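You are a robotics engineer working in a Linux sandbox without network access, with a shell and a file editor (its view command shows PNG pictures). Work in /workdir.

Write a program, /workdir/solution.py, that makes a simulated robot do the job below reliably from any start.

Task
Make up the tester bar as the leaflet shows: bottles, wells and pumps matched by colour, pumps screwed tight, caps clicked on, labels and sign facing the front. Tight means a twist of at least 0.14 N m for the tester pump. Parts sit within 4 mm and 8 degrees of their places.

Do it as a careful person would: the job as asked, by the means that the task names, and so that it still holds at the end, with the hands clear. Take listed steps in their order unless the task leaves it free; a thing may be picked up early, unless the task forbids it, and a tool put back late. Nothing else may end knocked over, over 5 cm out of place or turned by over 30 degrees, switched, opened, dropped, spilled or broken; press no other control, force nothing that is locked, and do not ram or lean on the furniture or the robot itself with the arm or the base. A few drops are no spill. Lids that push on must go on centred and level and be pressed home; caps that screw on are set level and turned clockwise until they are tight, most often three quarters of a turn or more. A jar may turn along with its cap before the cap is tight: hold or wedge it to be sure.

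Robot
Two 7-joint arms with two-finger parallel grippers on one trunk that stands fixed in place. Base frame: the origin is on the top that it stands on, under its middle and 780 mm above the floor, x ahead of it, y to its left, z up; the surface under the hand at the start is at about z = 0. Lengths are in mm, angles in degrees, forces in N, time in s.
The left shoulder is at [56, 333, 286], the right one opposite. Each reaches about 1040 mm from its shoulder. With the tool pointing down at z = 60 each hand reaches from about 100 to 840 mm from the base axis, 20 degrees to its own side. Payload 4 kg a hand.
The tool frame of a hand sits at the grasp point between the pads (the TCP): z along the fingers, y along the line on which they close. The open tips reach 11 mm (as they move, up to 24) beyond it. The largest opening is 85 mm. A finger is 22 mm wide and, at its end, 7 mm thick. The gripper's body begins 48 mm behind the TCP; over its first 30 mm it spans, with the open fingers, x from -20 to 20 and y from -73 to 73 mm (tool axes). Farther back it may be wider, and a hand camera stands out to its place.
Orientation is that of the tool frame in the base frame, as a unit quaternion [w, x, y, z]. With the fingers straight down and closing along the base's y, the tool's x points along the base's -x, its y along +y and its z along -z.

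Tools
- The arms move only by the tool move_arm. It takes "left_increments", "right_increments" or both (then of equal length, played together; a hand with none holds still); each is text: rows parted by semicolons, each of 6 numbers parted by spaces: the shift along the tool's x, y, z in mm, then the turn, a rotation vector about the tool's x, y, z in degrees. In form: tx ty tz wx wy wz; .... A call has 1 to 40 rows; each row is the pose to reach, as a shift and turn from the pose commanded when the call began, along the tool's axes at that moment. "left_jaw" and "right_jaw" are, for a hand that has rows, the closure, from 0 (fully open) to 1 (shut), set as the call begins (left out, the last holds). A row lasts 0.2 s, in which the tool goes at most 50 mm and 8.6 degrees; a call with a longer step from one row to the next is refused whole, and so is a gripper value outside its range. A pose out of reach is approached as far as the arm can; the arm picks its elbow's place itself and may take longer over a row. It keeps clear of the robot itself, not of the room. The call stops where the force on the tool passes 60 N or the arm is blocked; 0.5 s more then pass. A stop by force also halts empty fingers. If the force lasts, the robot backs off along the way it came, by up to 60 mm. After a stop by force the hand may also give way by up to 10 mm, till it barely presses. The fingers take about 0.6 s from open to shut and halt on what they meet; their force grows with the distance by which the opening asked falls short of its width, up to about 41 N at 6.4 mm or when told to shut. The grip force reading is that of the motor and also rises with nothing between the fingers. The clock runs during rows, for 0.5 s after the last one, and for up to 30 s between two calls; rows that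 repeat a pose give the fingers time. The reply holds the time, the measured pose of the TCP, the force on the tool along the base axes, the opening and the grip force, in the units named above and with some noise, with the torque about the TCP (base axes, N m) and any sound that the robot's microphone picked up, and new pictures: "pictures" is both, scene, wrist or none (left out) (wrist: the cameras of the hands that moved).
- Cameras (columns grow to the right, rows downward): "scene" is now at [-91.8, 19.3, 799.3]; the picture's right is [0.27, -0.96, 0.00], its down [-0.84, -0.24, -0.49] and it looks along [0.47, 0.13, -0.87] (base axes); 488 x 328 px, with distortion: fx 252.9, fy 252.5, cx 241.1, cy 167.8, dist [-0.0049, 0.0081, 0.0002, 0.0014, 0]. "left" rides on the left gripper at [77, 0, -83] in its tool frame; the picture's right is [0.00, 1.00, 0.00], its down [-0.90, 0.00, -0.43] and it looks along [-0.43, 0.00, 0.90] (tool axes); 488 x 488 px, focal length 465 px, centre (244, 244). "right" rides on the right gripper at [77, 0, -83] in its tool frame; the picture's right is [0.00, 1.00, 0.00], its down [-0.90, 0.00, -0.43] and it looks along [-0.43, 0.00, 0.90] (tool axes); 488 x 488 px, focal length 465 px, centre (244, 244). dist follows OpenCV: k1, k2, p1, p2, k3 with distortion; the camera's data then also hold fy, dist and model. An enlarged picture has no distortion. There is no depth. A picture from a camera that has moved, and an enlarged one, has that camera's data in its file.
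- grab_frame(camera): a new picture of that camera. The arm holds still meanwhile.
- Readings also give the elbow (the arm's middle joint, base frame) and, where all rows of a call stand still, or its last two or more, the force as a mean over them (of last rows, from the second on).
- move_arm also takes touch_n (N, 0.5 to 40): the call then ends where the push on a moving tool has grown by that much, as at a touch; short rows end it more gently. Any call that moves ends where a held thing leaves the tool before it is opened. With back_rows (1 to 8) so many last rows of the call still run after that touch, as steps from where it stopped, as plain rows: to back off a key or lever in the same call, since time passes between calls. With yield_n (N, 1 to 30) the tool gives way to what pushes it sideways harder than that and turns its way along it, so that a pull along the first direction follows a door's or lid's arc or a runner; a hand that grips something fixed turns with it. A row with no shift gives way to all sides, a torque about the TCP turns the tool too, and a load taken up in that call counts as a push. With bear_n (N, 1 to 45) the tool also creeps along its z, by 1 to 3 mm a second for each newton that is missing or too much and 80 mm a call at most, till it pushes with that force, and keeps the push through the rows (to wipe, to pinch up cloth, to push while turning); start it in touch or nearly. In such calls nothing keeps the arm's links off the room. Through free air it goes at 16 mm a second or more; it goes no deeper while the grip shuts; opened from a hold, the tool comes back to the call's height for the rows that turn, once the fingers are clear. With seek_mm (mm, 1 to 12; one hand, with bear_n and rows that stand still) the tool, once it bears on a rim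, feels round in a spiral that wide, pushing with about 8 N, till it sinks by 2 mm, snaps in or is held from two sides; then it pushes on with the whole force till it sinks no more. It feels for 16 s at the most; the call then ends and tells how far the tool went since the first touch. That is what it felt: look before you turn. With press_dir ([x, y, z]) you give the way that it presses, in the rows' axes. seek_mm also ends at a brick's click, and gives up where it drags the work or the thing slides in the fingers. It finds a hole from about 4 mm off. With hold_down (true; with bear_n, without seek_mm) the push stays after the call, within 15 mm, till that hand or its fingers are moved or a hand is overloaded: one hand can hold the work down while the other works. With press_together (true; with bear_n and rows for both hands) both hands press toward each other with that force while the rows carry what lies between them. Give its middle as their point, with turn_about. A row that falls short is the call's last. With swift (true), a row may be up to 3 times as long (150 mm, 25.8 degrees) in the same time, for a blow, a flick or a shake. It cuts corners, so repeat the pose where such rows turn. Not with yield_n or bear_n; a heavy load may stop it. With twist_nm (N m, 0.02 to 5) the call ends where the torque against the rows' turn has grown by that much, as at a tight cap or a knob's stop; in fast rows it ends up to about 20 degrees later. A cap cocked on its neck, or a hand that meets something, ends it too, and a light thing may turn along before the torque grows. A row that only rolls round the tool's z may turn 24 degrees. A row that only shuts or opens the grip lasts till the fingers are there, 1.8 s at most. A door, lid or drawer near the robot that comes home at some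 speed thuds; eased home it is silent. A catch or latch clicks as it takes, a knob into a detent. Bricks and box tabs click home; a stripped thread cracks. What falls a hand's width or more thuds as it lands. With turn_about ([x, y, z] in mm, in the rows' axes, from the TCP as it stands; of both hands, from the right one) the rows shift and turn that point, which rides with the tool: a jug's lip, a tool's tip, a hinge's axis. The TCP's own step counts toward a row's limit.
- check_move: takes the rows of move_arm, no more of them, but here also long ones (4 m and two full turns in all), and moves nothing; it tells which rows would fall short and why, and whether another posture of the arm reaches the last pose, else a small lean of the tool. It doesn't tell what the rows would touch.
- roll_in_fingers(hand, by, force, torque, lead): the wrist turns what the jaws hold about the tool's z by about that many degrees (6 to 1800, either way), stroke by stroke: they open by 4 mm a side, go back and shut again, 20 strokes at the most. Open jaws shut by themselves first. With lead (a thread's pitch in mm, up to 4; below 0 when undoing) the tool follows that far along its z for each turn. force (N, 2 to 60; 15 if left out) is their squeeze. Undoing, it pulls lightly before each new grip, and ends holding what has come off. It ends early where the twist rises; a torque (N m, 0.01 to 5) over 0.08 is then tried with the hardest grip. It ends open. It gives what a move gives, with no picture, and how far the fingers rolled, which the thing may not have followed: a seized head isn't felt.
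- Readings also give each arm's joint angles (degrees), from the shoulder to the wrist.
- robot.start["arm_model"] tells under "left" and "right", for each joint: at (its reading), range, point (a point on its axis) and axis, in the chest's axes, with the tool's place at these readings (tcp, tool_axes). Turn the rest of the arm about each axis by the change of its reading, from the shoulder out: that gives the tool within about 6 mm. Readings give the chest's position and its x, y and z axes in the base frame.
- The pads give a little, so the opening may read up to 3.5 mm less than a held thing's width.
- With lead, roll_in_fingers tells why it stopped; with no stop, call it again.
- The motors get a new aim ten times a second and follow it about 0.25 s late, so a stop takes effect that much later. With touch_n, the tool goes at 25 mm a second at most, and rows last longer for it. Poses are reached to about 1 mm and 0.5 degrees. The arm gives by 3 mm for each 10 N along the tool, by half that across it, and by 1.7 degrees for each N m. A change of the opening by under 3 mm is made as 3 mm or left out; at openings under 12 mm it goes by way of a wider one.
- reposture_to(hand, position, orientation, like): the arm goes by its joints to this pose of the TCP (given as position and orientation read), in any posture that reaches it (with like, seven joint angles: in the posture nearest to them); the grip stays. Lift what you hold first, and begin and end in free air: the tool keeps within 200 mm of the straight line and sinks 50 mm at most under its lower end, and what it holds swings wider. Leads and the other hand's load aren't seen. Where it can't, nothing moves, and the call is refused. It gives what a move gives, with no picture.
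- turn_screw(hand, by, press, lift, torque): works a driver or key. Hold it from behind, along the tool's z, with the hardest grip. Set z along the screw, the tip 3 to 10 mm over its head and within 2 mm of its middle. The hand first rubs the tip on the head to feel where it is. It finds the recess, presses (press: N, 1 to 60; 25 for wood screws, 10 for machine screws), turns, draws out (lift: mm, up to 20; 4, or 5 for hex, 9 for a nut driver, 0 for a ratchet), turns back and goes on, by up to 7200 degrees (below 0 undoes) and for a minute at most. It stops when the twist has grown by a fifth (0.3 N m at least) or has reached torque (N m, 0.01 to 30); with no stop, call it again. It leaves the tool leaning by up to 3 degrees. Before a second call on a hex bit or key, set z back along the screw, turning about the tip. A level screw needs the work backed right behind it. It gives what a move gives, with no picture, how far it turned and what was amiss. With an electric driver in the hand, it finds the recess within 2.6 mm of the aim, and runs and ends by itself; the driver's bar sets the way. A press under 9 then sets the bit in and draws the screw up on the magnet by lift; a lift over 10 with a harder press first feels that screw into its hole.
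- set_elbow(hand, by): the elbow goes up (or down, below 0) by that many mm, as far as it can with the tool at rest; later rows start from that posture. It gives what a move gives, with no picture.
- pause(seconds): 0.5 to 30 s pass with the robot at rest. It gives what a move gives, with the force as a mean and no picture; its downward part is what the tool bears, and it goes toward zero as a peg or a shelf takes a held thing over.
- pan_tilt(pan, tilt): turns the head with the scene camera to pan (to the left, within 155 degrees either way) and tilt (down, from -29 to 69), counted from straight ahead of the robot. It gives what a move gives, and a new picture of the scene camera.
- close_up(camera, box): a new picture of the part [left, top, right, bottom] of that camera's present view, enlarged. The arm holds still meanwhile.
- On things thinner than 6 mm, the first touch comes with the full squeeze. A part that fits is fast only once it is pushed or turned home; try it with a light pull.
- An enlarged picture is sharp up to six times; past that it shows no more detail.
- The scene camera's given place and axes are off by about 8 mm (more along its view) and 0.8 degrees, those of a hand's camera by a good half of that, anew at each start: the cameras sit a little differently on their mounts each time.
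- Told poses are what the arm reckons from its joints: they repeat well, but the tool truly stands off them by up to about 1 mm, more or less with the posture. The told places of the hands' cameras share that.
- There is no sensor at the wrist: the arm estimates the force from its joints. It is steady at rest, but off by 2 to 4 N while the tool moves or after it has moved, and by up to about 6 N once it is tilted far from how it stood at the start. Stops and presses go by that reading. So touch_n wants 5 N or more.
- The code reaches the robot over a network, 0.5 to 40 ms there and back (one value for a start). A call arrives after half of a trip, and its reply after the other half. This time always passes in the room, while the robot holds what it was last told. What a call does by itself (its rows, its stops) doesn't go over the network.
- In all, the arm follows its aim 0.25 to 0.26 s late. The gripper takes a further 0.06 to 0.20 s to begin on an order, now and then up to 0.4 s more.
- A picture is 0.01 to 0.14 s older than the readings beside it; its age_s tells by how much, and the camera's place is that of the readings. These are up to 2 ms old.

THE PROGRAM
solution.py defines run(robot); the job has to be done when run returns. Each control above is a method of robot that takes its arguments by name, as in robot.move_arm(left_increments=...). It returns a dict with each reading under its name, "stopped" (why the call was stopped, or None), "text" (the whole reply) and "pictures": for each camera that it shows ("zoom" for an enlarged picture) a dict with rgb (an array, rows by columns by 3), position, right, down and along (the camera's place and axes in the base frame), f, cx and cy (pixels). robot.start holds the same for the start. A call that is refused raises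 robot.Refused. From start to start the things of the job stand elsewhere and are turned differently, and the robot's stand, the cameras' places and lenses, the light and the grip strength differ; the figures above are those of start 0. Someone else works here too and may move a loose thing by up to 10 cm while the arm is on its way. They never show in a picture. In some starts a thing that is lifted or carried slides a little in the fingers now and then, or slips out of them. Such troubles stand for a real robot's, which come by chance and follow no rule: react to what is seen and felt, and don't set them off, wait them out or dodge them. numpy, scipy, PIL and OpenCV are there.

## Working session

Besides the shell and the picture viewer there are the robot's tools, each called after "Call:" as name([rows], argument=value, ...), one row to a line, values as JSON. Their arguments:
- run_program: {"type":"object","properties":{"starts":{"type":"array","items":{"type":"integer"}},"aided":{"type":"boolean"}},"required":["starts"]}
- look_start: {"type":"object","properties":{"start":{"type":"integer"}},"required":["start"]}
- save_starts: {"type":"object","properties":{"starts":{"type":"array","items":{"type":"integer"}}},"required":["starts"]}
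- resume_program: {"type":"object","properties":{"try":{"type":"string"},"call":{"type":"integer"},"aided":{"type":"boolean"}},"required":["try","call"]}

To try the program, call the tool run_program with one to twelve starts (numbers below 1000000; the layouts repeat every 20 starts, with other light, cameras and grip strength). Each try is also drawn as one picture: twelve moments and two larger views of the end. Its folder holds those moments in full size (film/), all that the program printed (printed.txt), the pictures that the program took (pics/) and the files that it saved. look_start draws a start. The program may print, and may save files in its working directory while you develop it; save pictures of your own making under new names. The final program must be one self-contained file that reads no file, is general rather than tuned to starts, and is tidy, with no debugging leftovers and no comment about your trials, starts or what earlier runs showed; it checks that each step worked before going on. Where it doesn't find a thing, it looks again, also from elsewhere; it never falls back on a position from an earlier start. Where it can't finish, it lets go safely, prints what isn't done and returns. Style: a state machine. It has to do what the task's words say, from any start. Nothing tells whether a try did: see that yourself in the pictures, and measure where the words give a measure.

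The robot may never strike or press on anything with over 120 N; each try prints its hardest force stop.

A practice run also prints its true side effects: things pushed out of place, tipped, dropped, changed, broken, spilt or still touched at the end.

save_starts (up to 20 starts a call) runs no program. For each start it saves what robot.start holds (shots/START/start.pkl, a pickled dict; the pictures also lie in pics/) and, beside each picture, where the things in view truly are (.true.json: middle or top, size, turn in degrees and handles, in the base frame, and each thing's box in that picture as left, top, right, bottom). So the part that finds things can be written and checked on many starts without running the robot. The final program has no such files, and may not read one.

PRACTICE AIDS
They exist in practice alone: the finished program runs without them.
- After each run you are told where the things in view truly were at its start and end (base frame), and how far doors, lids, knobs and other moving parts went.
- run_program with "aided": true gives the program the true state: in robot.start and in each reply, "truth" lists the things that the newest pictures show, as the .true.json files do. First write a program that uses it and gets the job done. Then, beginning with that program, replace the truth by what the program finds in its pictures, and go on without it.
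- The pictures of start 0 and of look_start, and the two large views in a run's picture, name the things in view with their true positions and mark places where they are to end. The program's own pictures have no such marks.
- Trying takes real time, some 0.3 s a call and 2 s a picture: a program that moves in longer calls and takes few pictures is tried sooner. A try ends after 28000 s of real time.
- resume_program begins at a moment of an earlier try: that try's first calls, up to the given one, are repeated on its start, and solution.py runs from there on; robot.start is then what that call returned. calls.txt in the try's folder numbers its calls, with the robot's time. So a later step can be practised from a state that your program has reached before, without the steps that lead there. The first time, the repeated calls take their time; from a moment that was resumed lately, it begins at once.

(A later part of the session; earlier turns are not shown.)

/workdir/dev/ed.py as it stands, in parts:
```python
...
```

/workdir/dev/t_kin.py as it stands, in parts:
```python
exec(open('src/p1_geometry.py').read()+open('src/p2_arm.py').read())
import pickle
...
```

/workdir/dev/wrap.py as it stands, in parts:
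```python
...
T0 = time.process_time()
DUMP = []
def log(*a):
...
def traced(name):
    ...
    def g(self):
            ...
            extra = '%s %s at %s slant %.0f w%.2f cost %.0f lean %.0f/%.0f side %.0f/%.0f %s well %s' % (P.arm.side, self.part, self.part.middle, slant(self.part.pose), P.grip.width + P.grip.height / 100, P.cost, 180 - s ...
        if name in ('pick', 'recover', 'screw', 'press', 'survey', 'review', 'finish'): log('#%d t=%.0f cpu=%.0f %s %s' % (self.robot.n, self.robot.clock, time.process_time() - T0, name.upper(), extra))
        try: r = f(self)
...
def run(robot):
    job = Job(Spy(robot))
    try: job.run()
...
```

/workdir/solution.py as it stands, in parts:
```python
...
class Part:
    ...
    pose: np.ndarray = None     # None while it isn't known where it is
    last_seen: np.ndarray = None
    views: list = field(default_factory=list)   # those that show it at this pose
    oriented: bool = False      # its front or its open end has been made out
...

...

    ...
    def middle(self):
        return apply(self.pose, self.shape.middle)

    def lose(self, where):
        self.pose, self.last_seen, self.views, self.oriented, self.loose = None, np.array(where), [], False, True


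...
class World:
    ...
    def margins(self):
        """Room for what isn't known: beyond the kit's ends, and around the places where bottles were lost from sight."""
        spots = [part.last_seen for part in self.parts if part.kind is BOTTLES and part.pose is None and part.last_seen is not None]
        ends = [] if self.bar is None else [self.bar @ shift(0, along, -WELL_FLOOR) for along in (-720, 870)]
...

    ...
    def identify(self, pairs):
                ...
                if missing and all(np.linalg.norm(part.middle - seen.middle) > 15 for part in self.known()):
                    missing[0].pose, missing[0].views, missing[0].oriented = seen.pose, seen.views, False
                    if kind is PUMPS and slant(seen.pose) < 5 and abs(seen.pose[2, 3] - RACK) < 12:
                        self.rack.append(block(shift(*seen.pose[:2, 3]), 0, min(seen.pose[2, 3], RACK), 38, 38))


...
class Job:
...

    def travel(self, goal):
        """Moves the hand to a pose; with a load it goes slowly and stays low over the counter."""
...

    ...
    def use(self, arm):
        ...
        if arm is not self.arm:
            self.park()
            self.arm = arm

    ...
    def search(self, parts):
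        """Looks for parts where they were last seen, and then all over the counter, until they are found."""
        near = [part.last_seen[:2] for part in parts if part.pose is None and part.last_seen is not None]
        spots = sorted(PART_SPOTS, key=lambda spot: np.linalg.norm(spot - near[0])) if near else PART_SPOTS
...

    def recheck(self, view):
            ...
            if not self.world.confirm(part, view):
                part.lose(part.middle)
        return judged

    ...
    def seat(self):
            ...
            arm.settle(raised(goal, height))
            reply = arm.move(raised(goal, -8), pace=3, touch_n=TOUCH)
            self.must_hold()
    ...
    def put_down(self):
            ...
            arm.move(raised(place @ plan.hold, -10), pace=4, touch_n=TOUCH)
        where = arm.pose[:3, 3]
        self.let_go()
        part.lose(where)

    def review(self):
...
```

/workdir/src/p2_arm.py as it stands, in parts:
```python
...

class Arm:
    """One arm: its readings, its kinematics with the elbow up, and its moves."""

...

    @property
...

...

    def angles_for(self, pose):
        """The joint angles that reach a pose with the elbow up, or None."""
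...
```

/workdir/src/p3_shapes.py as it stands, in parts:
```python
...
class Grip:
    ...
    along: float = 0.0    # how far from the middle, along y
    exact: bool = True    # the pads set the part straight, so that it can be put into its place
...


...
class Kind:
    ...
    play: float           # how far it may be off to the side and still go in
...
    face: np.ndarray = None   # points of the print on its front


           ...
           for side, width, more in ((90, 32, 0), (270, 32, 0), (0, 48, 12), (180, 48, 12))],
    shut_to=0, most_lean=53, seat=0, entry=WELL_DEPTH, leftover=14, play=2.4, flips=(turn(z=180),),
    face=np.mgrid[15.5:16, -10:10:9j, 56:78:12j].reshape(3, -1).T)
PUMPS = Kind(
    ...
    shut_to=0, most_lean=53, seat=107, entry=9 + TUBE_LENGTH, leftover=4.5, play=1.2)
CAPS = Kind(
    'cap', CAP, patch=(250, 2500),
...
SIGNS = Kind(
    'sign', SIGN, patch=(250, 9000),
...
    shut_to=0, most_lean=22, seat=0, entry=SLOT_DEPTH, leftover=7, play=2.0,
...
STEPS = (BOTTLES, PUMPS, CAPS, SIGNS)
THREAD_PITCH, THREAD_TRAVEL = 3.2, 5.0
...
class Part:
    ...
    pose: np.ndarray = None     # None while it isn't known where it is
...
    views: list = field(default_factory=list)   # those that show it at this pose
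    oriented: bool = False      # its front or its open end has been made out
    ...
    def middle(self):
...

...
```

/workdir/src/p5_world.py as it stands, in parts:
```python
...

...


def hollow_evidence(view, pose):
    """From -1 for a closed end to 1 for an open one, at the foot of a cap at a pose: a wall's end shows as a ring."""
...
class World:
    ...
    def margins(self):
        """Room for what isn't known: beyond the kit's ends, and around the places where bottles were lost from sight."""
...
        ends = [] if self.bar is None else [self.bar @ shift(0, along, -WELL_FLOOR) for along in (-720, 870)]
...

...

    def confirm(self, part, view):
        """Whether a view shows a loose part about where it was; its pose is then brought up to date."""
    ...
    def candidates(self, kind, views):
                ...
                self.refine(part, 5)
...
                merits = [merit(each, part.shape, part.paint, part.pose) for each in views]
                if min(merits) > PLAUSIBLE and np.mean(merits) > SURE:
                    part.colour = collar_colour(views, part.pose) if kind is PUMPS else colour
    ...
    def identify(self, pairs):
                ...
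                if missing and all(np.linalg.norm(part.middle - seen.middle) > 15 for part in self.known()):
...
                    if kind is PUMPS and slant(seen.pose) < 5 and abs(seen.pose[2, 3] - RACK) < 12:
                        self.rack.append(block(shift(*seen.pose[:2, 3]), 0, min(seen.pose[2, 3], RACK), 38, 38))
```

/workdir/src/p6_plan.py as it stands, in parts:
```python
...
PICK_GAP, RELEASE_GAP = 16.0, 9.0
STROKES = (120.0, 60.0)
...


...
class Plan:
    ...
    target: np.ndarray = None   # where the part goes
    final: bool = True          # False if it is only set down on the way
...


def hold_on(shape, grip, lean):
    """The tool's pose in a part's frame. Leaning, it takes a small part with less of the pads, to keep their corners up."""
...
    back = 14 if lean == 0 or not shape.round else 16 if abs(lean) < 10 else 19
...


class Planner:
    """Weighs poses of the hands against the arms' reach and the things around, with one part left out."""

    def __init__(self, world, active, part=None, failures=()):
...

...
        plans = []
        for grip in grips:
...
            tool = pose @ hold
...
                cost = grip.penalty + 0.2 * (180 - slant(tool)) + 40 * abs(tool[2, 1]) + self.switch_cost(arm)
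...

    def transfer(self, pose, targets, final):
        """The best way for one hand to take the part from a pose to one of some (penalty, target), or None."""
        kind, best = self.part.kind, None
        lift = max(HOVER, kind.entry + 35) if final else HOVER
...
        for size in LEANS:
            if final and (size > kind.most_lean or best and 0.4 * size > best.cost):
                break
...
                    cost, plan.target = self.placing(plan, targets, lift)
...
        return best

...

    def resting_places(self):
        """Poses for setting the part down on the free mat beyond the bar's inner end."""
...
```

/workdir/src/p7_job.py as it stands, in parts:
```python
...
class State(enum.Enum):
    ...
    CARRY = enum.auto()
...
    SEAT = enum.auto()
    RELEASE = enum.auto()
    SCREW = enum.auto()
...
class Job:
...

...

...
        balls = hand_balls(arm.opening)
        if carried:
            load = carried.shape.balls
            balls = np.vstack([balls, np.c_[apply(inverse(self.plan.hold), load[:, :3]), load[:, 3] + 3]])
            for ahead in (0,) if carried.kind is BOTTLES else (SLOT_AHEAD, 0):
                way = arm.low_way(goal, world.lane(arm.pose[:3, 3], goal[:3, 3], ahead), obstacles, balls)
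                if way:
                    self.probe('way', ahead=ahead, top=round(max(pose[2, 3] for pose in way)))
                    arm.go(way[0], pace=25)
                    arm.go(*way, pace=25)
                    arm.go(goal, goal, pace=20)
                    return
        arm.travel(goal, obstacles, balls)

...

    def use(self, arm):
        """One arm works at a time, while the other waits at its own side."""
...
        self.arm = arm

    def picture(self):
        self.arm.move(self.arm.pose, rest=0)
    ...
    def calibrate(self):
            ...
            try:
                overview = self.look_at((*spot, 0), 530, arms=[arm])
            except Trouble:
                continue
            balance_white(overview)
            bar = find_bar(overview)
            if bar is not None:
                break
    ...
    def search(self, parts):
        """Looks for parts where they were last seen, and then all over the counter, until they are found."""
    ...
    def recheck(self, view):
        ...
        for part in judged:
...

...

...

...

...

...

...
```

View /tmp/signs.png

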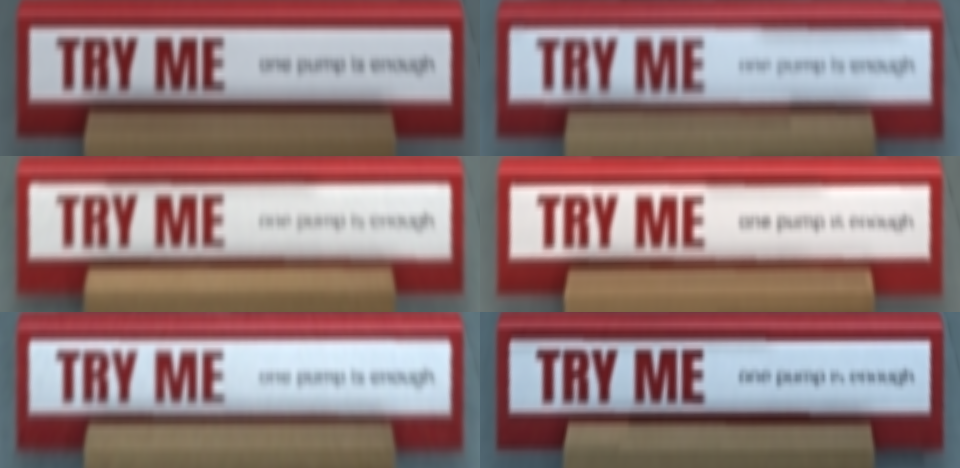

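```bash
cd /workdir && cat > /tmp/e2.py <<'E'
exec(open('/workdir/dev/ed.py').read())
# ---- shapes
sub('src/p3_shapes.py', '''so that it can be put into its place
''', '''so that it can be put into its place
    endwise: bool = False  # the pads close along the part's axis, which has to lie level
''')
sub('src/p3_shapes.py', '''    face: np.ndarray = None   # points of the print on its front
''', '''    flips: tuple = ()     # turns that leave its outline as it is; the first swaps its front and its back
    face: np.ndarray = None   # points of the print on its front
''')
sub('src/p3_shapes.py', 'leftover=14, play=2.4,\n', 'leftover=14, play=2.4, flips=(turn(z=180),),\n')
between('src/p3_shapes.py', 'CAPS = Kind(', 'STEPS = (', '''CAPS = Kind(
    'cap', CAP, patch=(250, 2500),
    grips=[Grip(side, 19, 26.5) for side in ALL_ROUND] + [Grip(side, 17, 34, 15, exact=False, endwise=True) for side in ALL_ROUND],
    shut_to=22, most_lean=53, seat=119, entry=29, leftover=5.5, play=1.2, flips=(shift(z=34) @ turn(y=180),))
SIGNS = Kind(
    'sign', SIGN, patch=(250, 9000),
    grips=[Grip(side, height, 4, height - 28, along) for side in (90, 270) for height in (28, 37, 41) for along in (0, -8)],
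    shut_to=0, most_lean=22, seat=0, entry=SLOT_DEPTH, leftover=7, play=2.0,
    flips=(turn(z=180), shift(z=42) @ turn(x=180), shift(z=42) @ turn(y=180)),
    face=np.mgrid[2:3, -60:60:40j, 15:33:9j].reshape(3, -1).T)
# For a sign that lies flat or stands on its head: these leave its middle free for the other hand.
GIVING_GRIPS = [grip for along in (-48, 48) for side in (0, 180)
                for grip in (Grip(side, 21, 42, along=along, endwise=True), Grip(side + 90, 14, 4, along=along))]
''')
sub('src/p3_shapes.py', '    last_seen: np.ndarray = None\n', '    former: np.ndarray = None   # its last known pose\n')
between('src/p3_shapes.py', '    def lose(self', '\n\n\n' if False else 'self.pose, self.last_seen', '    def lose(self):\n        ')
sub('src/p3_shapes.py', 'self.pose, self.last_seen, self.views, self.oriented, self.loose = None, np.array(where), [], False, True',
    'self.former, self.pose, self.views, self.oriented, self.loose = self.pose, None, [], False, True')
sub('src/p3_shapes.py', 'return apply(self.pose, self.shape.middle)', 'return apply(self.former if self.pose is None else self.pose, self.shape.middle)')
# ---- arm
sub('src/p2_arm.py', '    def angles_for(self, pose):', '''    @property
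    def parking(self):
        return shift(*self.shoulder[:2] + [110, 380 * self.sign], 380) @ downward(40 * self.sign)

    def blocks(self):
        """The room that the hand takes."""
        return [block(self.pose, -70, 24, 20, 70), block(self.pose @ shift(25), -175, -70, 80, 50),
                block(self.pose, -360, -175, 48, 48, 48)]

    def angles_for(self, pose):''')
# ---- world
sub('src/p5_world.py', "spots = [part.last_seen for part in self.parts if part.kind is BOTTLES and part.pose is None and part.last_seen is not None]",
    "spots = [part.middle for part in self.parts if part.kind is BOTTLES and part.pose is None and part.former is not None]")
sub('src/p5_world.py', 'def hollow_evidence(', '''def reads_upright(view, pose):
    """Whether the sign's large red letters lie on the left of its face, as they do when it is the right way up."""
    left, right = sample(view.likeness('red'), view.project(apply(pose, SIGNS.face))).reshape(2, -1).mean(1)
    return left > right


def hollow_evidence(''')
sub('src/p5_world.py', '''                    missing[0].pose, missing[0].views, missing[0].oriented = seen.pose, seen.views, False
''', '''                    part = missing[0]
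                    poses = [seen.pose] + [seen.pose @ flip for flip in kind.flips if part.former is not None]
                    part.pose = min(poses, key=lambda pose: difference(pose, seen.pose if part.former is None else part.former)[1])
                    part.views = seen.views
''')
sub('src/p5_world.py', '''                merits = [merit(each, part.shape, part.paint, part.pose) for each in views]
''', '''                self.allow_lean(part)
                merits = [merit(each, part.shape, part.paint, part.pose) for each in views]
''')
sub('src/p5_world.py', '    def confirm(self, part, view):', '''    def allow_lean(self, part):
        """Lets a part lean on something, where its views bear that out clearly better than resting level."""
        leaning, spin = part.pose, 0 if part.shape.round else 8
        for reach in (4.0, 2.0):
            leaning = fit(part.pieces, leaning, (leaning @ shift(*part.shape.middle), (4, 4, 4, 8, 8, spin)), part.views, reach)
        level, free = (np.mean([merit(view, part.shape, part.paint, pose) for view in part.views]) for pose in (part.pose, leaning))
        if free > level + 0.05 and difference(part.pose, leaning)[1] > 5:
            part.pose = leaning

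    def confirm(self, part, view):''')
# ---- plan
sub('src/p6_plan.py', '''    final: bool = True          # False if it is only set down on the way
''', '''    final: bool = True          # False if it is only set down on the way
    taker: 'Plan' = None        # for the other hand, if that takes the part over in the air
''')
between('src/p6_plan.py', '    back = 14 if lean == 0', '\n\nclass Planner', '''    pads = shift(0, grip.along, grip.height)
    if grip.endwise:
        return pads @ downward(grip.side, 90) @ turn(z=lean) @ shift(z=-19)
    back = 14 if lean == 0 or not shape.round else 16 if abs(lean) < 10 else 19
    return pads @ downward(grip.side, lean) @ shift(z=-back)
''')
between('src/p6_plan.py', '    def transfer(self', '    def resting_places(', '''    def picking(self, pose, arm, grips, lean):
        """The best plan for taking the part at a pose with one of some grips, or None."""
        lift = TUBE_LENGTH + 30 if self.part.kind is PUMPS and slant(pose) < 45 else HOVER
        plans = []
        for grip in grips:
            hold = hold_on(self.part.shape, grip, lean)
            tool = pose @ hold
            if slant(tool) > 120 and abs(tool[2, 1]) < 0.45 and (abs(lean) == 90 or not grip.endwise):
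                cost = grip.penalty + 0.2 * (180 - slant(tool)) + 40 * abs(tool[2, 1]) + self.switch_cost(arm)
                plans.append(Plan(cost + self.cost_at(arm, tool, grip.width + PICK_GAP, lift), arm, grip, hold, final=False))
        return min((plan for plan in plans if plan.cost < math.inf), key=lambda plan: plan.cost, default=None)

    def transfer(self, pose, targets, final):
        """The best way for one hand to take the part from a pose to one of some (penalty, target), or None."""
        kind, best = self.part.kind, None
        lift = max(HOVER, kind.entry + 35) if final else HOVER
        grips = [grip for grip in kind.grips if grip.exact or not final]
        groups = [list(group) for _, group in itertools.groupby(grips, lambda grip: grip.width if kind.shape.round else grip)]
        for size in LEANS:
            if final and (size > kind.most_lean or best and 0.4 * size > best.cost):
                break
            for lean, arm, group in itertools.product({size, -size}, self.world.arms, groups):
                plan, least = self.picking(pose, arm, group, lean), best.cost if best else math.inf
                if plan and plan.cost < least:
                    cost, plan.target = self.placing(plan, targets, lift)
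                    plan.cost, plan.final = plan.cost + cost, final
                    best = plan if plan.cost < least else best
        return best

    def handing_over(self):
        """The best way for one hand to pass the sign to the other, which stands it on the mat; or None."""
        places, best = [(0.0, place) for place in self.resting_places()], None
        for (arm, other), grip, lean in itertools.product(itertools.permutations(self.world.arms), GIVING_GRIPS, (90, -90, 135, -135)):
            plan = self.picking(self.part.pose, arm, [grip], lean)
            for spot, roll in itertools.product(MEETING_SPOTS if plan else (), range(0, 360, 90)):
                tool = shift(*apply(self.world.bar, spot)) @ downward(90 * arm.sign, 45) @ turn(z=roll)
                target = tool @ inverse(plan.hold)
                for taking, slope in itertools.product((Grip(90, 28, 4), Grip(270, 28, 4)), (0, 45, -45)):
                    taker = Plan(0.0, other, taking, hold_on(SIGN, taking, slope), final=False)
                    second = target @ taker.hold
                    if second[2, 2] < -0.6 and second[1, 2] * arm.sign > 0.6:
                        cost, taker.target = self.placing(taker, places, HOVER)
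                        cost += plan.cost + self.cost_at(arm, tool, grip.width) + self.cost_at(other, second, 4 + PICK_GAP)
                        if cost < (best.cost if best else math.inf):
                            best = Plan(cost, arm, grip, plan.hold, target, False, taker)
        return best

''')
sub('src/p6_plan.py', "STROKES = (120.0, 60.0)\n", "STROKES = (120.0, 60.0)\nMEETING_SPOTS = [(ahead, along, 170) for ahead in (0, -60) for along in (270, 310)]   # in the bar's frame\n")
# ---- job
J='src/p7_job.py'
sub(J, "    SEAT = enum.auto()\n", "    HAND_OVER = enum.auto()\n    SEAT = enum.auto()\n")
between(J, '    def travel(self, goal):', '    def picture(self):', '''    def idle(self, arm):
        return self.arms[arm is self.arms[0]]

    def travel(self, goal, arm=None):
        """Moves a hand to a pose; with a load it goes slowly and stays low over the counter."""
        arm, world = arm or self.arm, self.world
        carried = self.part if self.holding and arm is self.arm else None
        obstacles = Obstacles(world.blocks(carried) + world.clutter + world.margins() + self.idle(arm).blocks())
        balls = hand_balls(arm.opening)
        if carried:
            load = carried.shape.balls
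            balls = np.vstack([balls, np.c_[apply(inverse(self.plan.hold), load[:, :3]), load[:, 3] + 3]])
            for ahead in (0,) if carried.kind is BOTTLES else (SLOT_AHEAD, 0):
                way = arm.low_way(goal, world.lane(arm.pose[:3, 3], goal[:3, 3], ahead), obstacles, balls)
                if way:
                    self.probe('way', ahead=ahead, top=round(max(pose[2, 3] for pose in way)))
                    arm.go(way[0], pace=25)
                    arm.go(*way, pace=25)
                    arm.go(goal, goal, pace=20)
                    return
        arm.travel(goal, obstacles, balls)

    def park(self, arm):
        if difference(arm.pose, arm.parking)[0] > 30:
            self.travel(arm.parking, arm)

    def use(self, arm):
        """One arm works at a time, while the other waits at its own side."""
        self.park(self.idle(arm))
        self.arm = arm

''')
sub(J, '''            overview = self.look_at((*spot, 0), 530, arms=[arm])
            balance_white(overview)
''', '''            try:
                overview = self.look_at((*spot, 0), 530, arms=[arm])
            except Trouble:
                continue
            balance_white(overview)
''')
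sub(J, "near = [part.last_seen[:2] for part in parts if part.pose is None and part.last_seen is not None]", "near = [part.middle[:2] for part in parts if part.pose is None and part.former is not None]")
sub(J, "            if not self.world.confirm(part, view):\n                part.lose(part.middle)", "            if not self.world.confirm(part, view):\n                part.lose()")
between(J, '    def orient(self, part):', '    def enlarged(', '''    def orient(self, part):
        """Makes out a part's printed face or a cap's open end, looking at one side and, in doubt, at the other."""
        kind, evidence = part.kind, 0.0
        sides = [part.pose, part.pose @ kind.flips[0]] if kind.flips else []
        while sides and (abs(evidence) < 0.75 or kind is SIGNS):
            view = self.look_at_front(part, sides)
            if view is None:
                break
            self.world.confirm(part, view)
            eye = apply(inverse(part.pose), view.camera[:3, 3]) - part.shape.middle
            facing = (-eye[2] if kind is CAPS else eye[0]) > 0
            pose = part.pose if facing else part.pose @ kind.flips[0]
            if kind is CAPS:
                near = self.enlarged(view, pose[:3, 3], 30)
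                found = hollow_evidence(near, fit(part.pieces, pose, resting_slack(CAP, pose, 1, 0), [near], 1.0))
            else:
                found = print_evidence(view, part, pose)
            evidence += found if facing else -found
            sides = [side for side in sides if difference(side, pose)[1] > 90]
            if kind is SIGNS and found > 0:
                part.pose, evidence = pose if reads_upright(view, pose) else pose @ kind.flips[1], 1.0
                break
        if evidence < 0:
            part.pose = part.pose @ kind.flips[0]
        part.oriented = True

    def look_at_front(self, part, poses):
        """A view of the front that a part has in one of some poses, or None if no camera gets there."""
        fronts = [-pose[:3, 2] if part.kind is CAPS else pose[:3, 0] for pose in poses]
        fronts = [front for front in fronts if front[2] > -0.5]
        around = {heading(front) + extra: abs(extra) / 4 for front in fronts for extra in range(-60, 61, 15)}
        distance, slope = (240, 36) if part.kind is CAPS else (330, 30)
        for share in (1.0, 0.6) if fronts else ():
            try:
                if fronts[0][2] > 0.5:
                    return self.look_at(part.middle, distance / share)
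                return self.look_at(part.middle, distance, slope * share, around)
            except Trouble:
                continue
        return None

''')
sub(J, '''            if best and best.cost < 50 * (stops + 1):
                break
        if best is None:
''', '''            if best and best.cost < 50 * (stops + 1):
                break
        if best is None and pairs and self.task.kind is SIGNS:
            self.part = pairs[0][1]
            best = self.planner(self.part).handing_over()
        if best is None:
''')
sub(J, "            self.failures.pop()\n            part.lose(part.middle)", "            self.failures.pop()\n            part.lose()")
sub(J, '''        arm.move(tool, pace=3, rest=1)
        arm.settle(tool)
        held =''', '''        if plan.grip.endwise and part.kind is SIGNS:  # the tips feel for the surface, and skim it as they close
            arm.move(tool @ shift(z=6), pace=2, touch_n=TOUCH)
            arm.move(arm.pose @ shift(z=finger_reach(arm.opening) - finger_reach(plan.grip.width)), rest=1)
        else:
            arm.move(tool, pace=3, rest=1)
            arm.settle(tool)
        held =''')
sub(J, '''        arm, plan, kind = self.arm, self.plan, self.part.kind
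        heights =''', '''        arm, plan, kind = self.arm, self.plan, self.part.kind
        if plan.taker:
            self.travel(plan.target @ plan.hold)
            self.must_hold()
            return State.HAND_OVER
        heights =''')
sub(J, '    def seat(self):', '''    def hand_over(self):
        """The other hand comes in along its fingers and takes the part; the first lets go and draws back."""
        giver, taker, part = self.arm, self.plan.taker.arm, self.part
        part.pose = giver.pose @ inverse(self.plan.hold)
        tool = part.pose @ self.plan.taker.hold
        self.travel(tool @ shift(z=-HOVER - 15), taker)
        taker.set_opening(30)
        taker.move(tool, pace=5, touch_n=TOUCH)
        taken = difference(taker.pose, tool)[0] < 6 and taker.set_opening(0) and 2 < taker.opening < 7
        leaving = giver if taken else taker
        leaving.set_opening(leaving.opening + PICK_GAP)
        leaving.move(leaving.pose @ shift(z=-HOVER - 15), pace=10)
        if taken:
            self.arm, self.plan, part.oriented = taker, self.plan.taker, False
        self.park(leaving)
        if not taken:
            raise Trouble('the %s hand did not get hold of the %s' % (taker.side, part))
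        return State.CARRY

    def seat(self):''')
sub(J, "reply = arm.move(raised(goal, -8), pace=3, touch_n=TOUCH)", "reply = arm.move(raised(goal, -25), pace=3, touch_n=TOUCH)")
sub(J, "            part.lose(part.middle)\n        raise Trouble('the %s is not in its place'", "            part.lose()\n        raise Trouble('the %s is not in its place'")
sub(J, '''            if self.holding:
                self.put_down()
            else:
                part.lose(arm.pose[:3, 3])
''', '''            part.pose = arm.pose @ inverse(self.plan.hold)
            if self.holding:
                self.put_down()
            else:
                part.lose()
''')
sub(J, '''        where = arm.pose[:3, 3]
        self.let_go()
        part.lose(where)
''', '''        part.pose = arm.pose @ inverse(plan.hold)
        self.let_go()
        part.lose()
''')
sub(J, "        self.park()\n        return State.END", "        for arm in (self.arm, self.idle(self.arm)):\n            self.park(arm)\n        return State.END")
E
python3 /tmp/e2.py && grep -n "last_seen\|\.lose(" src/*.py; tail -5 src/p3_shapes.py
cat > dev/c6.py <<'E'
exec(open('/workdir/dev/p6.py').read().split("if __name__")[0])
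for dx,dy in ((0,0),(-50,-50)):
  job = made(0, dx, dy, 3); kit(job, dx, dy); w = job.world; p=w.parts[12]
  for name,pose in [('up%d'%k, shift(x+dx,y+dy,8)@turn(z=yaw)@SIGN.rests[1]@f) for k,(x,y,yaw,f) in enumerate([(260,540,10,np.eye(4)),(260,540,100,SIGNS.flips[0]),(230,0,170,np.eye(4)),(200,-30,60,SIGNS.flips[2]),(150,600,0,np.eye(4))])]+[('head',shift(245+dx,-10+dy,8)@SIGNS.flips[1])]:
    p.pose=pose; t0=time.time(); P=job.planner(p)
    r=[P.route(job.goal(job.tasks[12]),s) for s in range(3)]; t1=time.time(); b=P.handing_over()
    print(name,[x is not None for x in r],'%.1f'%(t1-t0), None if b is None else (b.arm.side,round(b.cost),b.grip, b.target[:3,3], b.target[:3,2]*10, b.taker.grip.side, round(180-slant(b.taker.hold))), '%.1f'%(time.time()-t1))
E
python3 dev/c6.py | sed 's/penalty=0.0, //; s/exact=True, //; s/array//g'; python3 dev/c1.py | sed -n '4p;10p'
```

```text
src/p7_job.py:200:                part.lose()
src/p7_job.py:404:            part.lose()
src/p7_job.py:529:            part.lose()
src/p7_job.py:611:                part.lose()
src/p7_job.py:629:        part.lose()
    def middle(self):
        return apply(self.former if self.pose is None else self.pose, self.shape.middle)

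    def lose(self):
        self.former, self.pose, self.views, self.oriented, self.loose = self.pose, None, [], False, True
up0 [False, False, False] 1.2 ('left', 9, Grip(side=180, height=21, width=42, along=48, endwise=True), ([272. ,   1.4, 165.7]), ([ 0. , -7.1,  7.1]), 90, 0) 0.1
up1 [False, False, False] 1.3 ('left', 4, Grip(side=0, height=21, width=42, along=48, endwise=True), ([368. , -38.6, 165.7]), ([ 0. , -7.1,  7.1]), 90, 0) 0.1
up2 [False, False, False] 1.3 ('left', 4, Grip(side=180, height=21, width=42, along=-48, endwise=True), ([368. , -38.6, 165.7]), ([-0. , -7.1,  7.1]), 270, 0) 0.2
up3 [False, False, False] 1.2 ('left', 4, Grip(side=0, height=21, width=42, along=48, endwise=True), ([368. , -38.6, 165.7]), ([ 0. , -7.1,  7.1]), 90, 0) 0.2
up4 [False, False, False] 1.2 ('left', 8, Grip(side=180, height=21, width=42, along=48, endwise=True), ([272. ,   1.4, 165.7]), ([ 0. , -7.1,  7.1]), 90, 0) 0.1
head [False, False, False] 1.3 ('left', 19, Grip(side=270, height=14, width=4, along=-48, endwise=False), ([320. , -35.9, 232.1]), ([ -0., -10.,   0.]), 270, 45) 0.1
up0 [False, False, False] 1.2 None 0.0
up1 [False, False, False] 1.2 None 0.0
up2 [False, False, False] 1.2 ('left', 5, Grip(side=180, height=21, width=42, along=-48, endwise=True), ([318. , -88.6, 165.7]), ([-0. , -7.1,  7.1]), 270, 0) 0.1
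up3 [False, False, False] 1.2 ('left', 5, Grip(side=0, height=21, width=42, along=48, endwise=True), ([318. , -88.6, 165.7]), ([-0. , -7.1,  7.1]), 90, 0) 0.1
up4 [False, False, False] 1.2 None 0.0
head [False, False, False] 1.3 ('left', 21, Grip(side=270, height=14, width=4, along=-48, endwise=False), ([270. , -85.9, 232.1]), ([ -0., -10.,   0.]), 90, 45) 0.1
90 [None, 'l c46 lean0', 'l c57 lean0']
270 [None, 'l c46 lean0', 'l c57 lean0']
```

```bash
cd /workdir && cat > /tmp/e3.py <<'E'
exec(open('/workdir/dev/ed.py').read())
sub('src/p3_shapes.py', '''which has to lie level
''', '''which has to lie level
    back: float = 14.0    # how far the TCP stays behind that point of the axis
''')
sub('src/p3_shapes.py', "    grips=[Grip(side, 19, 26.5) for side in ALL_ROUND] + [Grip(side, 17, 34, 15, exact=False, endwise=True) for side in ALL_ROUND],",
 "    grips=[Grip(side, 19, 26.5) for side in ALL_ROUND]\n    + [Grip(side, 17, 34, 15, exact=False, endwise=True, back=19) for side in ALL_ROUND],")
between('src/p3_shapes.py', 'GIVING_GRIPS = [', 'STEPS = (', '''GIVING_GRIPS = [Grip(side + lean, 21, 42, abs(lean), along, endwise=True, back=19 + abs(lean) / 4.5)
                for side in (0, 180) for lean in (0, 12, -12, 24, -24, 36, -36) for along in (-48, 48)]
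GIVING_GRIPS += [Grip(side, 14, 4, 0, along) for side in (90, 270) for along in (-48, 48)]
''')
between('src/p6_plan.py', '    if grip.endwise:\n        return pads', '\n\nclass Planner', '''    if grip.endwise:
        return pads @ downward(grip.side, 90) @ turn(z=lean) @ shift(z=-grip.back)
    corners = 0 if lean == 0 or not shape.round else 2 if abs(lean) < 10 else 5
    return pads @ downward(grip.side, lean) @ shift(z=-grip.back - corners)
''')
between('src/p6_plan.py', '            for spot, roll in itertools', '        return best\n\n    def resting', '''            if plan is None or best and plan.cost > best.cost:
                continue
            for spot, roll in itertools.product(MEETING_SPOTS, range(0, 360, 90)):
                tool = shift(*apply(self.world.bar, spot)) @ downward(90 * arm.sign, 45) @ turn(z=roll)
                target = tool @ inverse(plan.hold)
                for taking, slope in itertools.product((Grip(90, 28, 4), Grip(270, 28, 4)), (0, 45, -45)):
                    taker = Plan(0.0, other, taking, hold_on(SIGN, taking, slope), final=False)
                    second = target @ taker.hold
                    if second[2, 2] < -0.6 and second[1, 2] * arm.sign > 0.6:
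                        cost, taker.target = self.placing(taker, places, HOVER)
                        cost += plan.cost + self.cost_at(arm, tool, grip.width) + self.cost_at(other, second, 4 + PICK_GAP)
                        if cost < (best.cost if best else math.inf):
                            best = Plan(cost, arm, grip, plan.hold, target, False, taker)
''')
E
python3 /tmp/e3.py; python3 dev/c6.py | sed -E 's/penalty=[0-9.]+, //; s/exact=True, //; s/array//g; s/height.*along/along/; s/endwise=//' | cut -c1-150
cat > dev/drop.py <<'E'

# ======== forced drops
class Drop: armed = None
RNG = None
_play, _swing, _pick, _identify, _init = Arm.play, Arm.swing_to, Job.pick, World.identify, Job.__init__
def init(self, robot):
    global RNG, JOB
    _init(self, robot); JOB = self
    RNG = np.random.default_rng(SEED + int(np.asarray(robot.start['pictures']['scene']['rgb'], np.int64).sum() % 100000))
    if ONLY: self.tasks = [t for t in self.tasks if (t.kind.name, t.well) in ONLY]
Job.__init__ = init
def pick(self):
    Drop.armed = None
    r = _pick(self); name = self.part.kind.name
    if DROPS.get(name, 0) > 0 and slant(self.part.pose) < 5 and RNG.random() < CHANCE:
        far = np.linalg.norm((self.plan.target @ self.plan.hold - self.arm.pose)[:2, 3])
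        Drop.armed = (self.arm.pose[:2, 3].copy(), RNG.uniform(0.02, 0.95) * far, name)
    return r
Job.pick = pick
def let_fall(arm, rows):
    DROPS[Drop.armed[2]] -= 1; Drop.armed = None
    log('  FORCED DROP', JOB.part, 'foot at', (arm.pose @ inverse(JOB.plan.hold))[:3, 3])
    _play(arm, rows or [arm.pose] * 4, arm.opening + 9)
    raise Trouble('dropped')
def play(self, poses, opening=None, **k):
    if Drop.armed and JOB.holding and not k and opening is None:
        hit = [i for i, p in enumerate(poses) if np.linalg.norm(p[:2, 3] - Drop.armed[0]) > Drop.armed[1]]
        if hit:
            if hit[0] > 1: _play(self, poses[:hit[0] - 1])
            let_fall(self, poses[max(hit[0] - 1, 0):hit[0] + 2])
    return _play(self, poses, opening, **k)
def swing(self, pose):
    if Drop.armed and JOB.holding and np.linalg.norm(pose[:2, 3] - Drop.armed[0]) > Drop.armed[1]:
        for p in self.way_through([self.pose, pose], 3)[1:]:
            _play(self, rows_between(self.pose, p, 40))
            if np.linalg.norm(p[:2, 3] - Drop.armed[0]) > Drop.armed[1]: break
        let_fall(self, None)
    return _swing(self, pose)
Arm.play, Arm.swing_to = play, swing
E
cat >> dev/wrap.py <<'E'
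_ident = World.identify
def ident(self, pairs):
    missing = [p for p in self.parts if p.pose is None and p.former is not None]
    _ident(self, pairs)
    for p in missing:
        ts = [t for t in JOB_[0].robot.truth or [] if t['name'] == NAMES[p.kind.name]]
        others = [q for q in self.known(p) if q.kind is p.kind]
        ts = [t for t in ts if all(np.linalg.norm(np.array(t['centre'][:2]) - q.middle[:2]) > 9 for q in others)]
        mid = None if p.pose is None else apply(p.pose, [0, 0, dict(bottle=58, pump=-19.2, cap=17, sign=21)[p.kind.name]])
        log('  #%d IDENT' % JOB_[0].robot.n, p, mid, '' if p.pose is None else 'slant %.0f m %.2f' % (slant(p.pose), np.mean([merit(v, p.shape, p.paint, p.pose) for v in p.views])), 'TRUE', [(t['centre'], t['tilt']) for t in ts])
    if missing:
        with open('pairs.pkl', 'ab') as f:
            pickle.dump(dict(n=JOB_[0].robot.n, views=[v.raw for v in pairs[0]], truth=JOB_[0].robot.truth, bar=self.bar, leaflet=self.leaflet, missing=[self.parts.index(p) for p in missing],
                             parts=[(q.pose, q.former, q.loose) for q in self.parts], rack=self.rack, clutter=self.clutter), f)
World.identify = ident
_vinit = View.__init__
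def vinit(self, arm, picture):
    _vinit(self, arm, picture)
    self.raw = dict(png=cv2.imencode('.png', picture['rgb'])[1], pic={k: x for k, x in picture.items() if k != 'rgb'}, side=arm.side, pose=arm.pose, opening=arm.opening, mount=arm.mount.copy(), white=arm.white.copy())
View.__init__ = vinit
E
sed -i 's/^    job = Job(Spy(robot))$/    job = Job(Spy(robot)); JOB_.append(job)/; s/^DUMP = \[\]/JOB_ = []/' dev/wrap.py
sed -i "s/if name in ('pick', 'recover',/if name in ('pick', 'hand_over', 'recover',/" dev/wrap.py
cat > build.sh <<'E'
#!/bin/bash
# build.sh [dev | drop "SETTINGS"]
cd /workdir
if [ "$1" = dev ]; then cat src/p*.py dev/wrap.py > solution.py
elif [ "$1" = drop ]; then (cat src/p*.py dev/wrap.py; echo "SEED = 0; ONLY = None; CHANCE = 1"; echo "$2"; cat dev/drop.py) > solution.py
else cat src/p*.py > solution.py; fi
python3 -m py_compile solution.py && wc -l solution.py
E
./build.sh drop "ONLY=[('sign',None)]; DROPS={'sign':2}"; ls runs/019_start1/pics | sed -n 5,10p
```

```text
up0 [False, False, False] 1.1 ('left', 9, Grip(side=180, along=48, True, back=19.0), ([272. ,   1.4, 165.7]), ([ 0. , -7.1,  7.1]), 90, 0) 0.1
up1 [False, False, False] 1.1 ('left', 4, Grip(side=0, along=48, True, back=19.0), ([368. , -38.6, 165.7]), ([ 0. , -7.1,  7.1]), 90, 0) 0.1
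up2 [False, False, False] 1.1 ('left', 4, Grip(side=180, along=-48, True, back=19.0), ([368. , -38.6, 165.7]), ([-0. , -7.1,  7.1]), 270, 0) 0.2
up3 [False, False, False] 1.1 ('left', 4, Grip(side=0, along=48, True, back=19.0), ([368. , -38.6, 165.7]), ([ 0. , -7.1,  7.1]), 90, 0) 0.2
up4 [False, False, False] 1.1 ('left', 8, Grip(side=180, along=48, True, back=19.0), ([272. ,   1.4, 165.7]), ([ 0. , -7.1,  7.1]), 90, 0) 0.1
head [False, False, False] 1.2 ('left', 19, Grip(side=270, along=-48, False, back=14.0), ([320. , -35.9, 232.1]), ([ -0., -10.,   0.]), 270, 45) 0.1
up0 [False, False, False] 1.1 ('left', 34, Grip(side=156, along=-48, True, back=24.333333333333332), ([313.9, -78.6, 175.7]), ([-0. , -7.1,  7.1]), 27
up1 [False, False, False] 1.3 ('left', 19, Grip(side=12, along=48, True, back=21.666666666666668), ([317. , -97.5, 156.8]), ([ 0. , -7.1,  7.1]), 90, 
up2 [False, False, False] 1.3 ('left', 5, Grip(side=180, along=-48, True, back=19.0), ([318. , -88.6, 165.7]), ([-0. , -7.1,  7.1]), 270, 0) 0.2
up3 [False, False, False] 1.3 ('left', 5, Grip(side=0, along=48, True, back=19.0), ([318. , -88.6, 165.7]), ([-0. , -7.1,  7.1]), 90, 0) 0.5
up4 [False, False, False] 1.4 ('left', 33, Grip(side=156, along=-48, True, back=24.333333333333332), ([313.9, -78.6, 175.7]), ([-0. , -7.1,  7.1]), 27
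head [False, False, False] 1.4 ('left', 21, Grip(side=270, along=-48, False, back=14.0), ([270. , -85.9, 232.1]), ([ -0., -10.,   0.]), 90, 45) 0.1
2087 solution.py
000_scene.json
000_scene.png
015_right.json
015_right.png
020_right.json
020_right.png
```

```bash
cd /workdir && cat > /tmp/e4.py <<'E'
exec(open('/workdir/dev/ed.py').read())
between('src/p2_arm.py', '    def blocks(self):', '    def angles_for(', '')
sub('src/p2_arm.py', 'class Arm:\n', '''def hand_blocks(pose):
    """The hand as an obstacle for the other one."""
    return [block(pose, -70, 24, 20, 70), block(pose @ shift(25), -175, -70, 80, 50), block(pose, -360, -175, 48, 48, 48)]


class Arm:
''')
sub('src/p7_job.py', 'self.idle(arm).blocks()', 'hand_blocks(self.idle(arm).pose)')
sub('src/p6_plan.py', "if second[2, 2] < -0.6 and second[1, 2] * arm.sign > 0.6:", "if second[1, 2] * arm.sign > 0.6 and Obstacles(hand_blocks(tool)).clearance(second, hand_balls(30)) > 3:")
sub('src/p6_plan.py', "cost, taker.target = self.placing(taker, places, HOVER)\n", "cost, taker.target = self.placing(taker, places, HOVER) if slant(second) > 120 else (math.inf, None)\n")
E
python3 /tmp/e4.py; python3 dev/c6.py | sed -E 's/penalty=[0-9.]+, //; s/exact=True, //; s/array//g; s/height.*along/along/; s/endwise=//; s/\[False, False, False\]//' | cut -c1-70;  ./build.sh drop "ONLY=[('sign',None)]; DROPS={'sign':2}"
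```

```text
up0  1.3 ('left', 9, Grip(side=180, along=48, True, back=19.0), ([272.
up1  1.3 ('left', 4, Grip(side=0, along=48, True, back=19.0), ([368. ,
up2  1.1 ('left', 4, Grip(side=180, along=-48, True, back=19.0), ([368
up3  1.1 ('left', 4, Grip(side=0, along=48, True, back=19.0), ([368. ,
up4  1.1 ('left', 8, Grip(side=180, along=48, True, back=19.0), ([272.
head  1.3 ('left', 19, Grip(side=270, along=-48, False, back=14.0), ([
up0  1.3 None 0.3
up1  1.3 ('left', 19, Grip(side=12, along=48, True, back=21.6666666666
up2  1.3 ('left', 5, Grip(side=180, along=-48, True, back=19.0), ([318
up3  1.3 ('left', 5, Grip(side=0, along=48, True, back=19.0), ([318. ,
up4  1.3 None 0.2
head  1.4 ('left', 21, Grip(side=270, along=-48, False, back=14.0), ([
2087 solution.py
```

Call:
run_program(starts=[0,8,2], aided=true)

```text
start 0: the program ran to its end; ended at 512 s after 284 calls; force stops 0; side effects: none; picture: runs/020_start0/film.png
truly, at the start (base frame, mm): tester bottle middle [335.0, 615.0, 66.0], turned -82.0 degrees; tester bottle middle [413.0, 610.0, 66.0], turned -104.0 degrees; tester bottle middle [340.0, 525.0, 66.0], turned -70.0 degrees; tester bottle middle [415.0, 522.0, 66.0], turned -96.0 degrees; tester sign middle [245.0, 575.0, 29.0], turned -90.0 degrees; tester pump middle [440.0, -171.0, 79.0], turned -90.0 degrees; dust cap middle [217.0, -168.0, 25.0], turned 180.0 degrees; tester pump middle [370.0, -171.0, 79.0], turned -90.0 degrees; dust cap middle [217.0, -240.0, 25.0], turned 180.0 degrees; tester pump middle [440.0, -241.0, 79.0], turned -90.0 degrees; dust cap middle [281.0, -168.0, 25.0], turned 180.0 degrees; tester pump middle [370.0, -241.0, 79.0], turned -90.0 degrees; dust cap middle [281.0, -240.0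, 25.0], turned 180.0 degrees; flip lid middle [655.0, 65.0, 265.0], turned to -0.0 degrees (shut 0.0, open 165.0); flip lid middle [655.0, -107.0, 270.0], turned to -0.0 degrees (shut 0.0, open 165.0); conditioner bottle middle [581.0, 158.0, 161.0], turned -89.0 degrees
truly, at the end (base frame, mm): tester bottle middle [319.0, 617.0, 66.0], turned -81.0 degrees; tester bottle middle [397.0, 613.0, 66.0], turned -103.0 degrees; tester bottle middle [326.0, 527.0, 66.0], turned -69.0 degrees; tester bottle middle [401.0, 525.0, 66.0], turned -95.0 degrees; tester sign middle [206.0, 268.0, 45.0], turned -90.0 degrees; tester pump middle [440.0, -167.0, 79.0], turned -89.0 degrees; dust cap middle [217.0, -169.0, 25.0], turned -179.0 degrees; tester pump middle [370.0, -168.0, 79.0], turned -89.0 degrees; dust cap middle [218.0, -241.0, 25.0], turned -179.0 degrees; tester pump middle [441.0, -237.0, 79.0], turned -89.0 degrees; dust cap middle [281.0, -167.0, 25.0], turned -179.0 degrees; tester pump middle [371.0, -238.0, 79.0], turned -89.0 degrees; dust cap middle [282.0, -239.0, 25.0], turned -179.0 degrees; hair towel middle [72.0, 878.0, 29.0], its own corners [[171.0, 935.0, 3.0], [51.0, 852.0, 5.0], [-33.0, 941.0, 3.0], [194.0, 868.0, 9.0]], 19% lying open; lab beaker middle [395.0, 725.0, 48.0], turned 180.0 degrees
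truly, parts that move: flip lid turns from 0 (shut) to 165 (open) degrees: -0 at the start, -0 to -0 on the way, -0 at the end; flip lid turns from 0 (shut) to 165 (open) degrees: -0 at the start, -0 to -0 on the way, -0 at the end; flip lid turns from 0 (shut) to 165 (open) degrees: -0 at the start, -0 to -0 on the way, -0 at the end; price checker switch slides from 0 (shut) to 14 (open) mm: 0 at the start, 0 to 0 on the way, 0 at the end; flip lid turns from 0 (shut) to 165 (open) degrees: -0 at the start, -0 to -0 on the way, -0 at the end; ticket printer switch slides from 0 (shut) to 14 (open) mm: 0 at the start, 0 to 0 on the way, 0 at the end; print key slides from 0 (shut) to 4 (open) mm: -0 at the start, -0 to -0 on the way, -0 at the end; kitchen scale tare button slides from 0 (shut) to 2 (open) mm: -0 at the start, -0 to -0 on the way, -0 at the end

start 8: the program ran to its end; ended at 426 s after 235 calls; force stops 0; side effects: none; picture: runs/020_start8/film.png
truly, at the start (base frame, mm): tester bottle middle [272.0, 605.0, 66.0], turned -171.0 degrees; tester bottle middle [381.0, 607.0, 66.0], turned 21.0 degrees; tester bottle middle [290.0, 525.0, 66.0], turned -70.0 degrees; tester bottle middle [365.0, 522.0, 66.0], turned -96.0 degrees; tester sign middle [195.0, 575.0, 29.0], turned -90.0 degrees; tester pump middle [390.0, -171.0, 79.0], turned -90.0 degrees; dust cap middle [167.0, -168.0, 25.0], turned 180.0 degrees; tester pump middle [320.0, -171.0, 79.0], turned -90.0 degrees; dust cap middle [167.0, -240.0, 25.0], turned 180.0 degrees; tester pump middle [390.0, -241.0, 79.0], turned -90.0 degrees; dust cap middle [231.0, -168.0, 25.0], turned 180.0 degrees; tester pump middle [320.0, -241.0, 79.0], turned -90.0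 degrees; dust cap middle [246.0, -247.0, 21.0], turned -148.0 degrees; flip lid middle [605.0, 65.0, 265.0], turned to -0.0 degrees (shut 0.0, open 165.0); flip lid middle [605.0, -107.0, 270.0], turned to -0.0 degrees (shut 0.0, open 165.0); conditioner bottle middle [530.0, 142.0, 161.0], turned -90.0 degrees
truly, at the end (base frame, mm): tester bottle middle [272.0, 605.0, 66.0], turned -171.0 degrees; tester bottle middle [381.0, 607.0, 66.0], turned 21.0 degrees; tester bottle middle [290.0, 525.0, 66.0], turned -70.0 degrees; tester bottle middle [365.0, 522.0, 66.0], turned -96.0 degrees; tester sign middle [230.0, 83.0, 22.0], turned 46.0 degrees; tester pump middle [390.0, -171.0, 79.0], turned -90.0 degrees; dust cap middle [167.0, -168.0, 25.0], turned 180.0 degrees; tester pump middle [320.0, -171.0, 79.0], turned -90.0 degrees; dust cap middle [167.0, -240.0, 25.0], turned 180.0 degrees; tester pump middle [390.0, -241.0, 79.0], turned -90.0 degrees; dust cap middle [231.0, -168.0, 25.0], turned 180.0 degrees; tester pump middle [320.0, -241.0, 79.0], turned -90.0 degrees; dust cap middle [245.0, -245.0, 21.0], turned 123.0 degrees; lab beaker middle [345.0, 725.0, 48.0], turned 180.0 degrees; hair towel middle [22.0, 878.0, 29.0], its own corners [[121.0, 935.0, 3.0], [1.0, 852.0, 5.0], [-83.0, 941.0, 3.0], [144.0, 868.0, 9.0]], 19% lying open; conditioner bottle middle [531.0, 584.0, 161.0], turned -94.0 degrees
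truly, parts that move: flip lid turns from 0 (shut) to 165 (open) degrees: -0 at the start, -0 to -0 on the way, -0 at the end; flip lid turns from 0 (shut) to 165 (open) degrees: -0 at the start, -0 to -0 on the way, -0 at the end; flip lid turns from 0 (shut) to 165 (open) degrees: -0 at the start, -0 to -0 on the way, -0 at the end; price checker switch slides from 0 (shut) to 14 (open) mm: 0 at the start, 0 to 0 on the way, 0 at the end; ticket printer switch slides from 0 (shut) to 14 (open) mm: 0 at the start, 0 to 0 on the way, 0 at the end; roll cover turns from 0 (shut) to 110 (open) degrees: -0 at the start, -0 to -0 on the way, -0 at the end; kitchen scale tare button slides from 0 (shut) to 2 (open) mm: -0 at the start, -0 to -0 on the way, -0 at the end; flip lid turns from 0 (shut) to 165 (open) degrees: -0 at the start, -0 to -0 on the way, -0 at the end

start 2: the program ran to its end; ended at 568 s after 299 calls; force stops 0; side effects: none; picture: runs/020_start2/film.png
truly, at the start (base frame, mm): tester bottle middle [335.0, 565.0, 66.0], turned -82.0 degrees; tester bottle middle [413.0, 560.0, 66.0], turned -104.0 degrees; tester bottle middle [340.0, 475.0, 66.0], turned -70.0 degrees; tester bottle middle [415.0, 472.0, 66.0], turned -96.0 degrees; tester sign middle [245.0, 525.0, 29.0], turned -90.0 degrees; tester pump middle [440.0, -221.0, 79.0], turned -90.0 degrees; dust cap middle [220.0, -231.0, 21.0], turned 121.0 degrees; tester pump middle [370.0, -221.0, 79.0], turned -90.0 degrees; dust cap middle [234.0, -297.0, 21.0], turned -61.0 degrees; tester pump middle [440.0, -291.0, 79.0], turned -90.0 degrees; dust cap middle [281.0, -218.0, 25.0], turned 180.0 degrees; tester pump middle [370.0, -291.0, 79.0],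 turned -90.0 degrees; dust cap middle [281.0, -290.0, 25.0], turned 180.0 degrees; flip lid middle [655.0, -59.0, 265.0], turned to -0.0 degrees (shut 0.0, open 165.0); conditioner bottle middle [577.0, 359.0, 161.0], turned -90.0 degrees; flip lid middle [655.0, 15.0, 265.0], turned to -0.0 degrees (shut 0.0, open 165.0)
truly, at the end (base frame, mm): tester bottle middle [335.0, 565.0, 66.0], turned -82.0 degrees; tester bottle middle [413.0, 560.0, 66.0], turned -104.0 degrees; tester bottle middle [340.0, 475.0, 66.0], turned -70.0 degrees; tester bottle middle [415.0, 472.0, 66.0], turned -96.0 degrees; tester sign middle [205.0, 221.0, 45.0], turned -90.0 degrees; tester pump middle [440.0, -221.0, 79.0], turned -90.0 degrees; dust cap middle [222.0, -230.0, 21.0], turned 31.0 degrees; tester pump middle [370.0, -221.0, 79.0], turned -90.0 degrees; dust cap middle [236.0, -296.0, 21.0], turned 29.0 degrees; tester pump middle [440.0, -291.0, 79.0], turned -90.0 degrees; dust cap middle [281.0, -218.0, 25.0], turned 180.0 degrees; tester pump middle [370.0, -291.0, 79.0], turned -90.0 degrees; dust cap middle [281.0, -290.0, 25.0], turned 180.0 degrees; hair towel middle [72.0, 828.0, 29.0], its own corners [[171.0, 885.0, 3.0], [51.0, 802.0, 5.0], [-33.0, 891.0, 3.0], [194.0, 818.0, 9.0]], 19% lying open; lab beaker middle [395.0, 675.0, 48.0], turned 180.0 degrees; block of goods-in forms middle [265.0, -510.0, 5.0], turned -90.0 degrees
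truly, parts that move: flip lid turns from 0 (shut) to 165 (open) degrees: -0 at the start, -0 to -0 on the way, -0 at the end; flip lid turns from 0 (shut) to 165 (open) degrees: -0 at the start, -0 to -0 on the way, -0 at the end; flip lid turns from 0 (shut) to 165 (open) degrees: -0 at the start, -0 to -0 on the way, -0 at the end; flip lid turns from 0 (shut) to 165 (open) degrees: -0 at the start, -0 to -0 on the way, -0 at the end; price checker switch slides from 0 (shut) to 14 (open) mm: 0 at the start, 0 to 0 on the way, 0 at the end; ticket printer switch slides from 0 (shut) to 14 (open) mm: 0 at the start, 0 to 0 on the way, 0 at the end; print key slides from 0 (shut) to 4 (open) mm: -0 at the start, -0 to -0 on the way, -0 at the end; kitchen scale tare button slides from 0 (shut) to 2 (open) mm: -0 at the start, -0 to -0 on the way, -0 at the end
```

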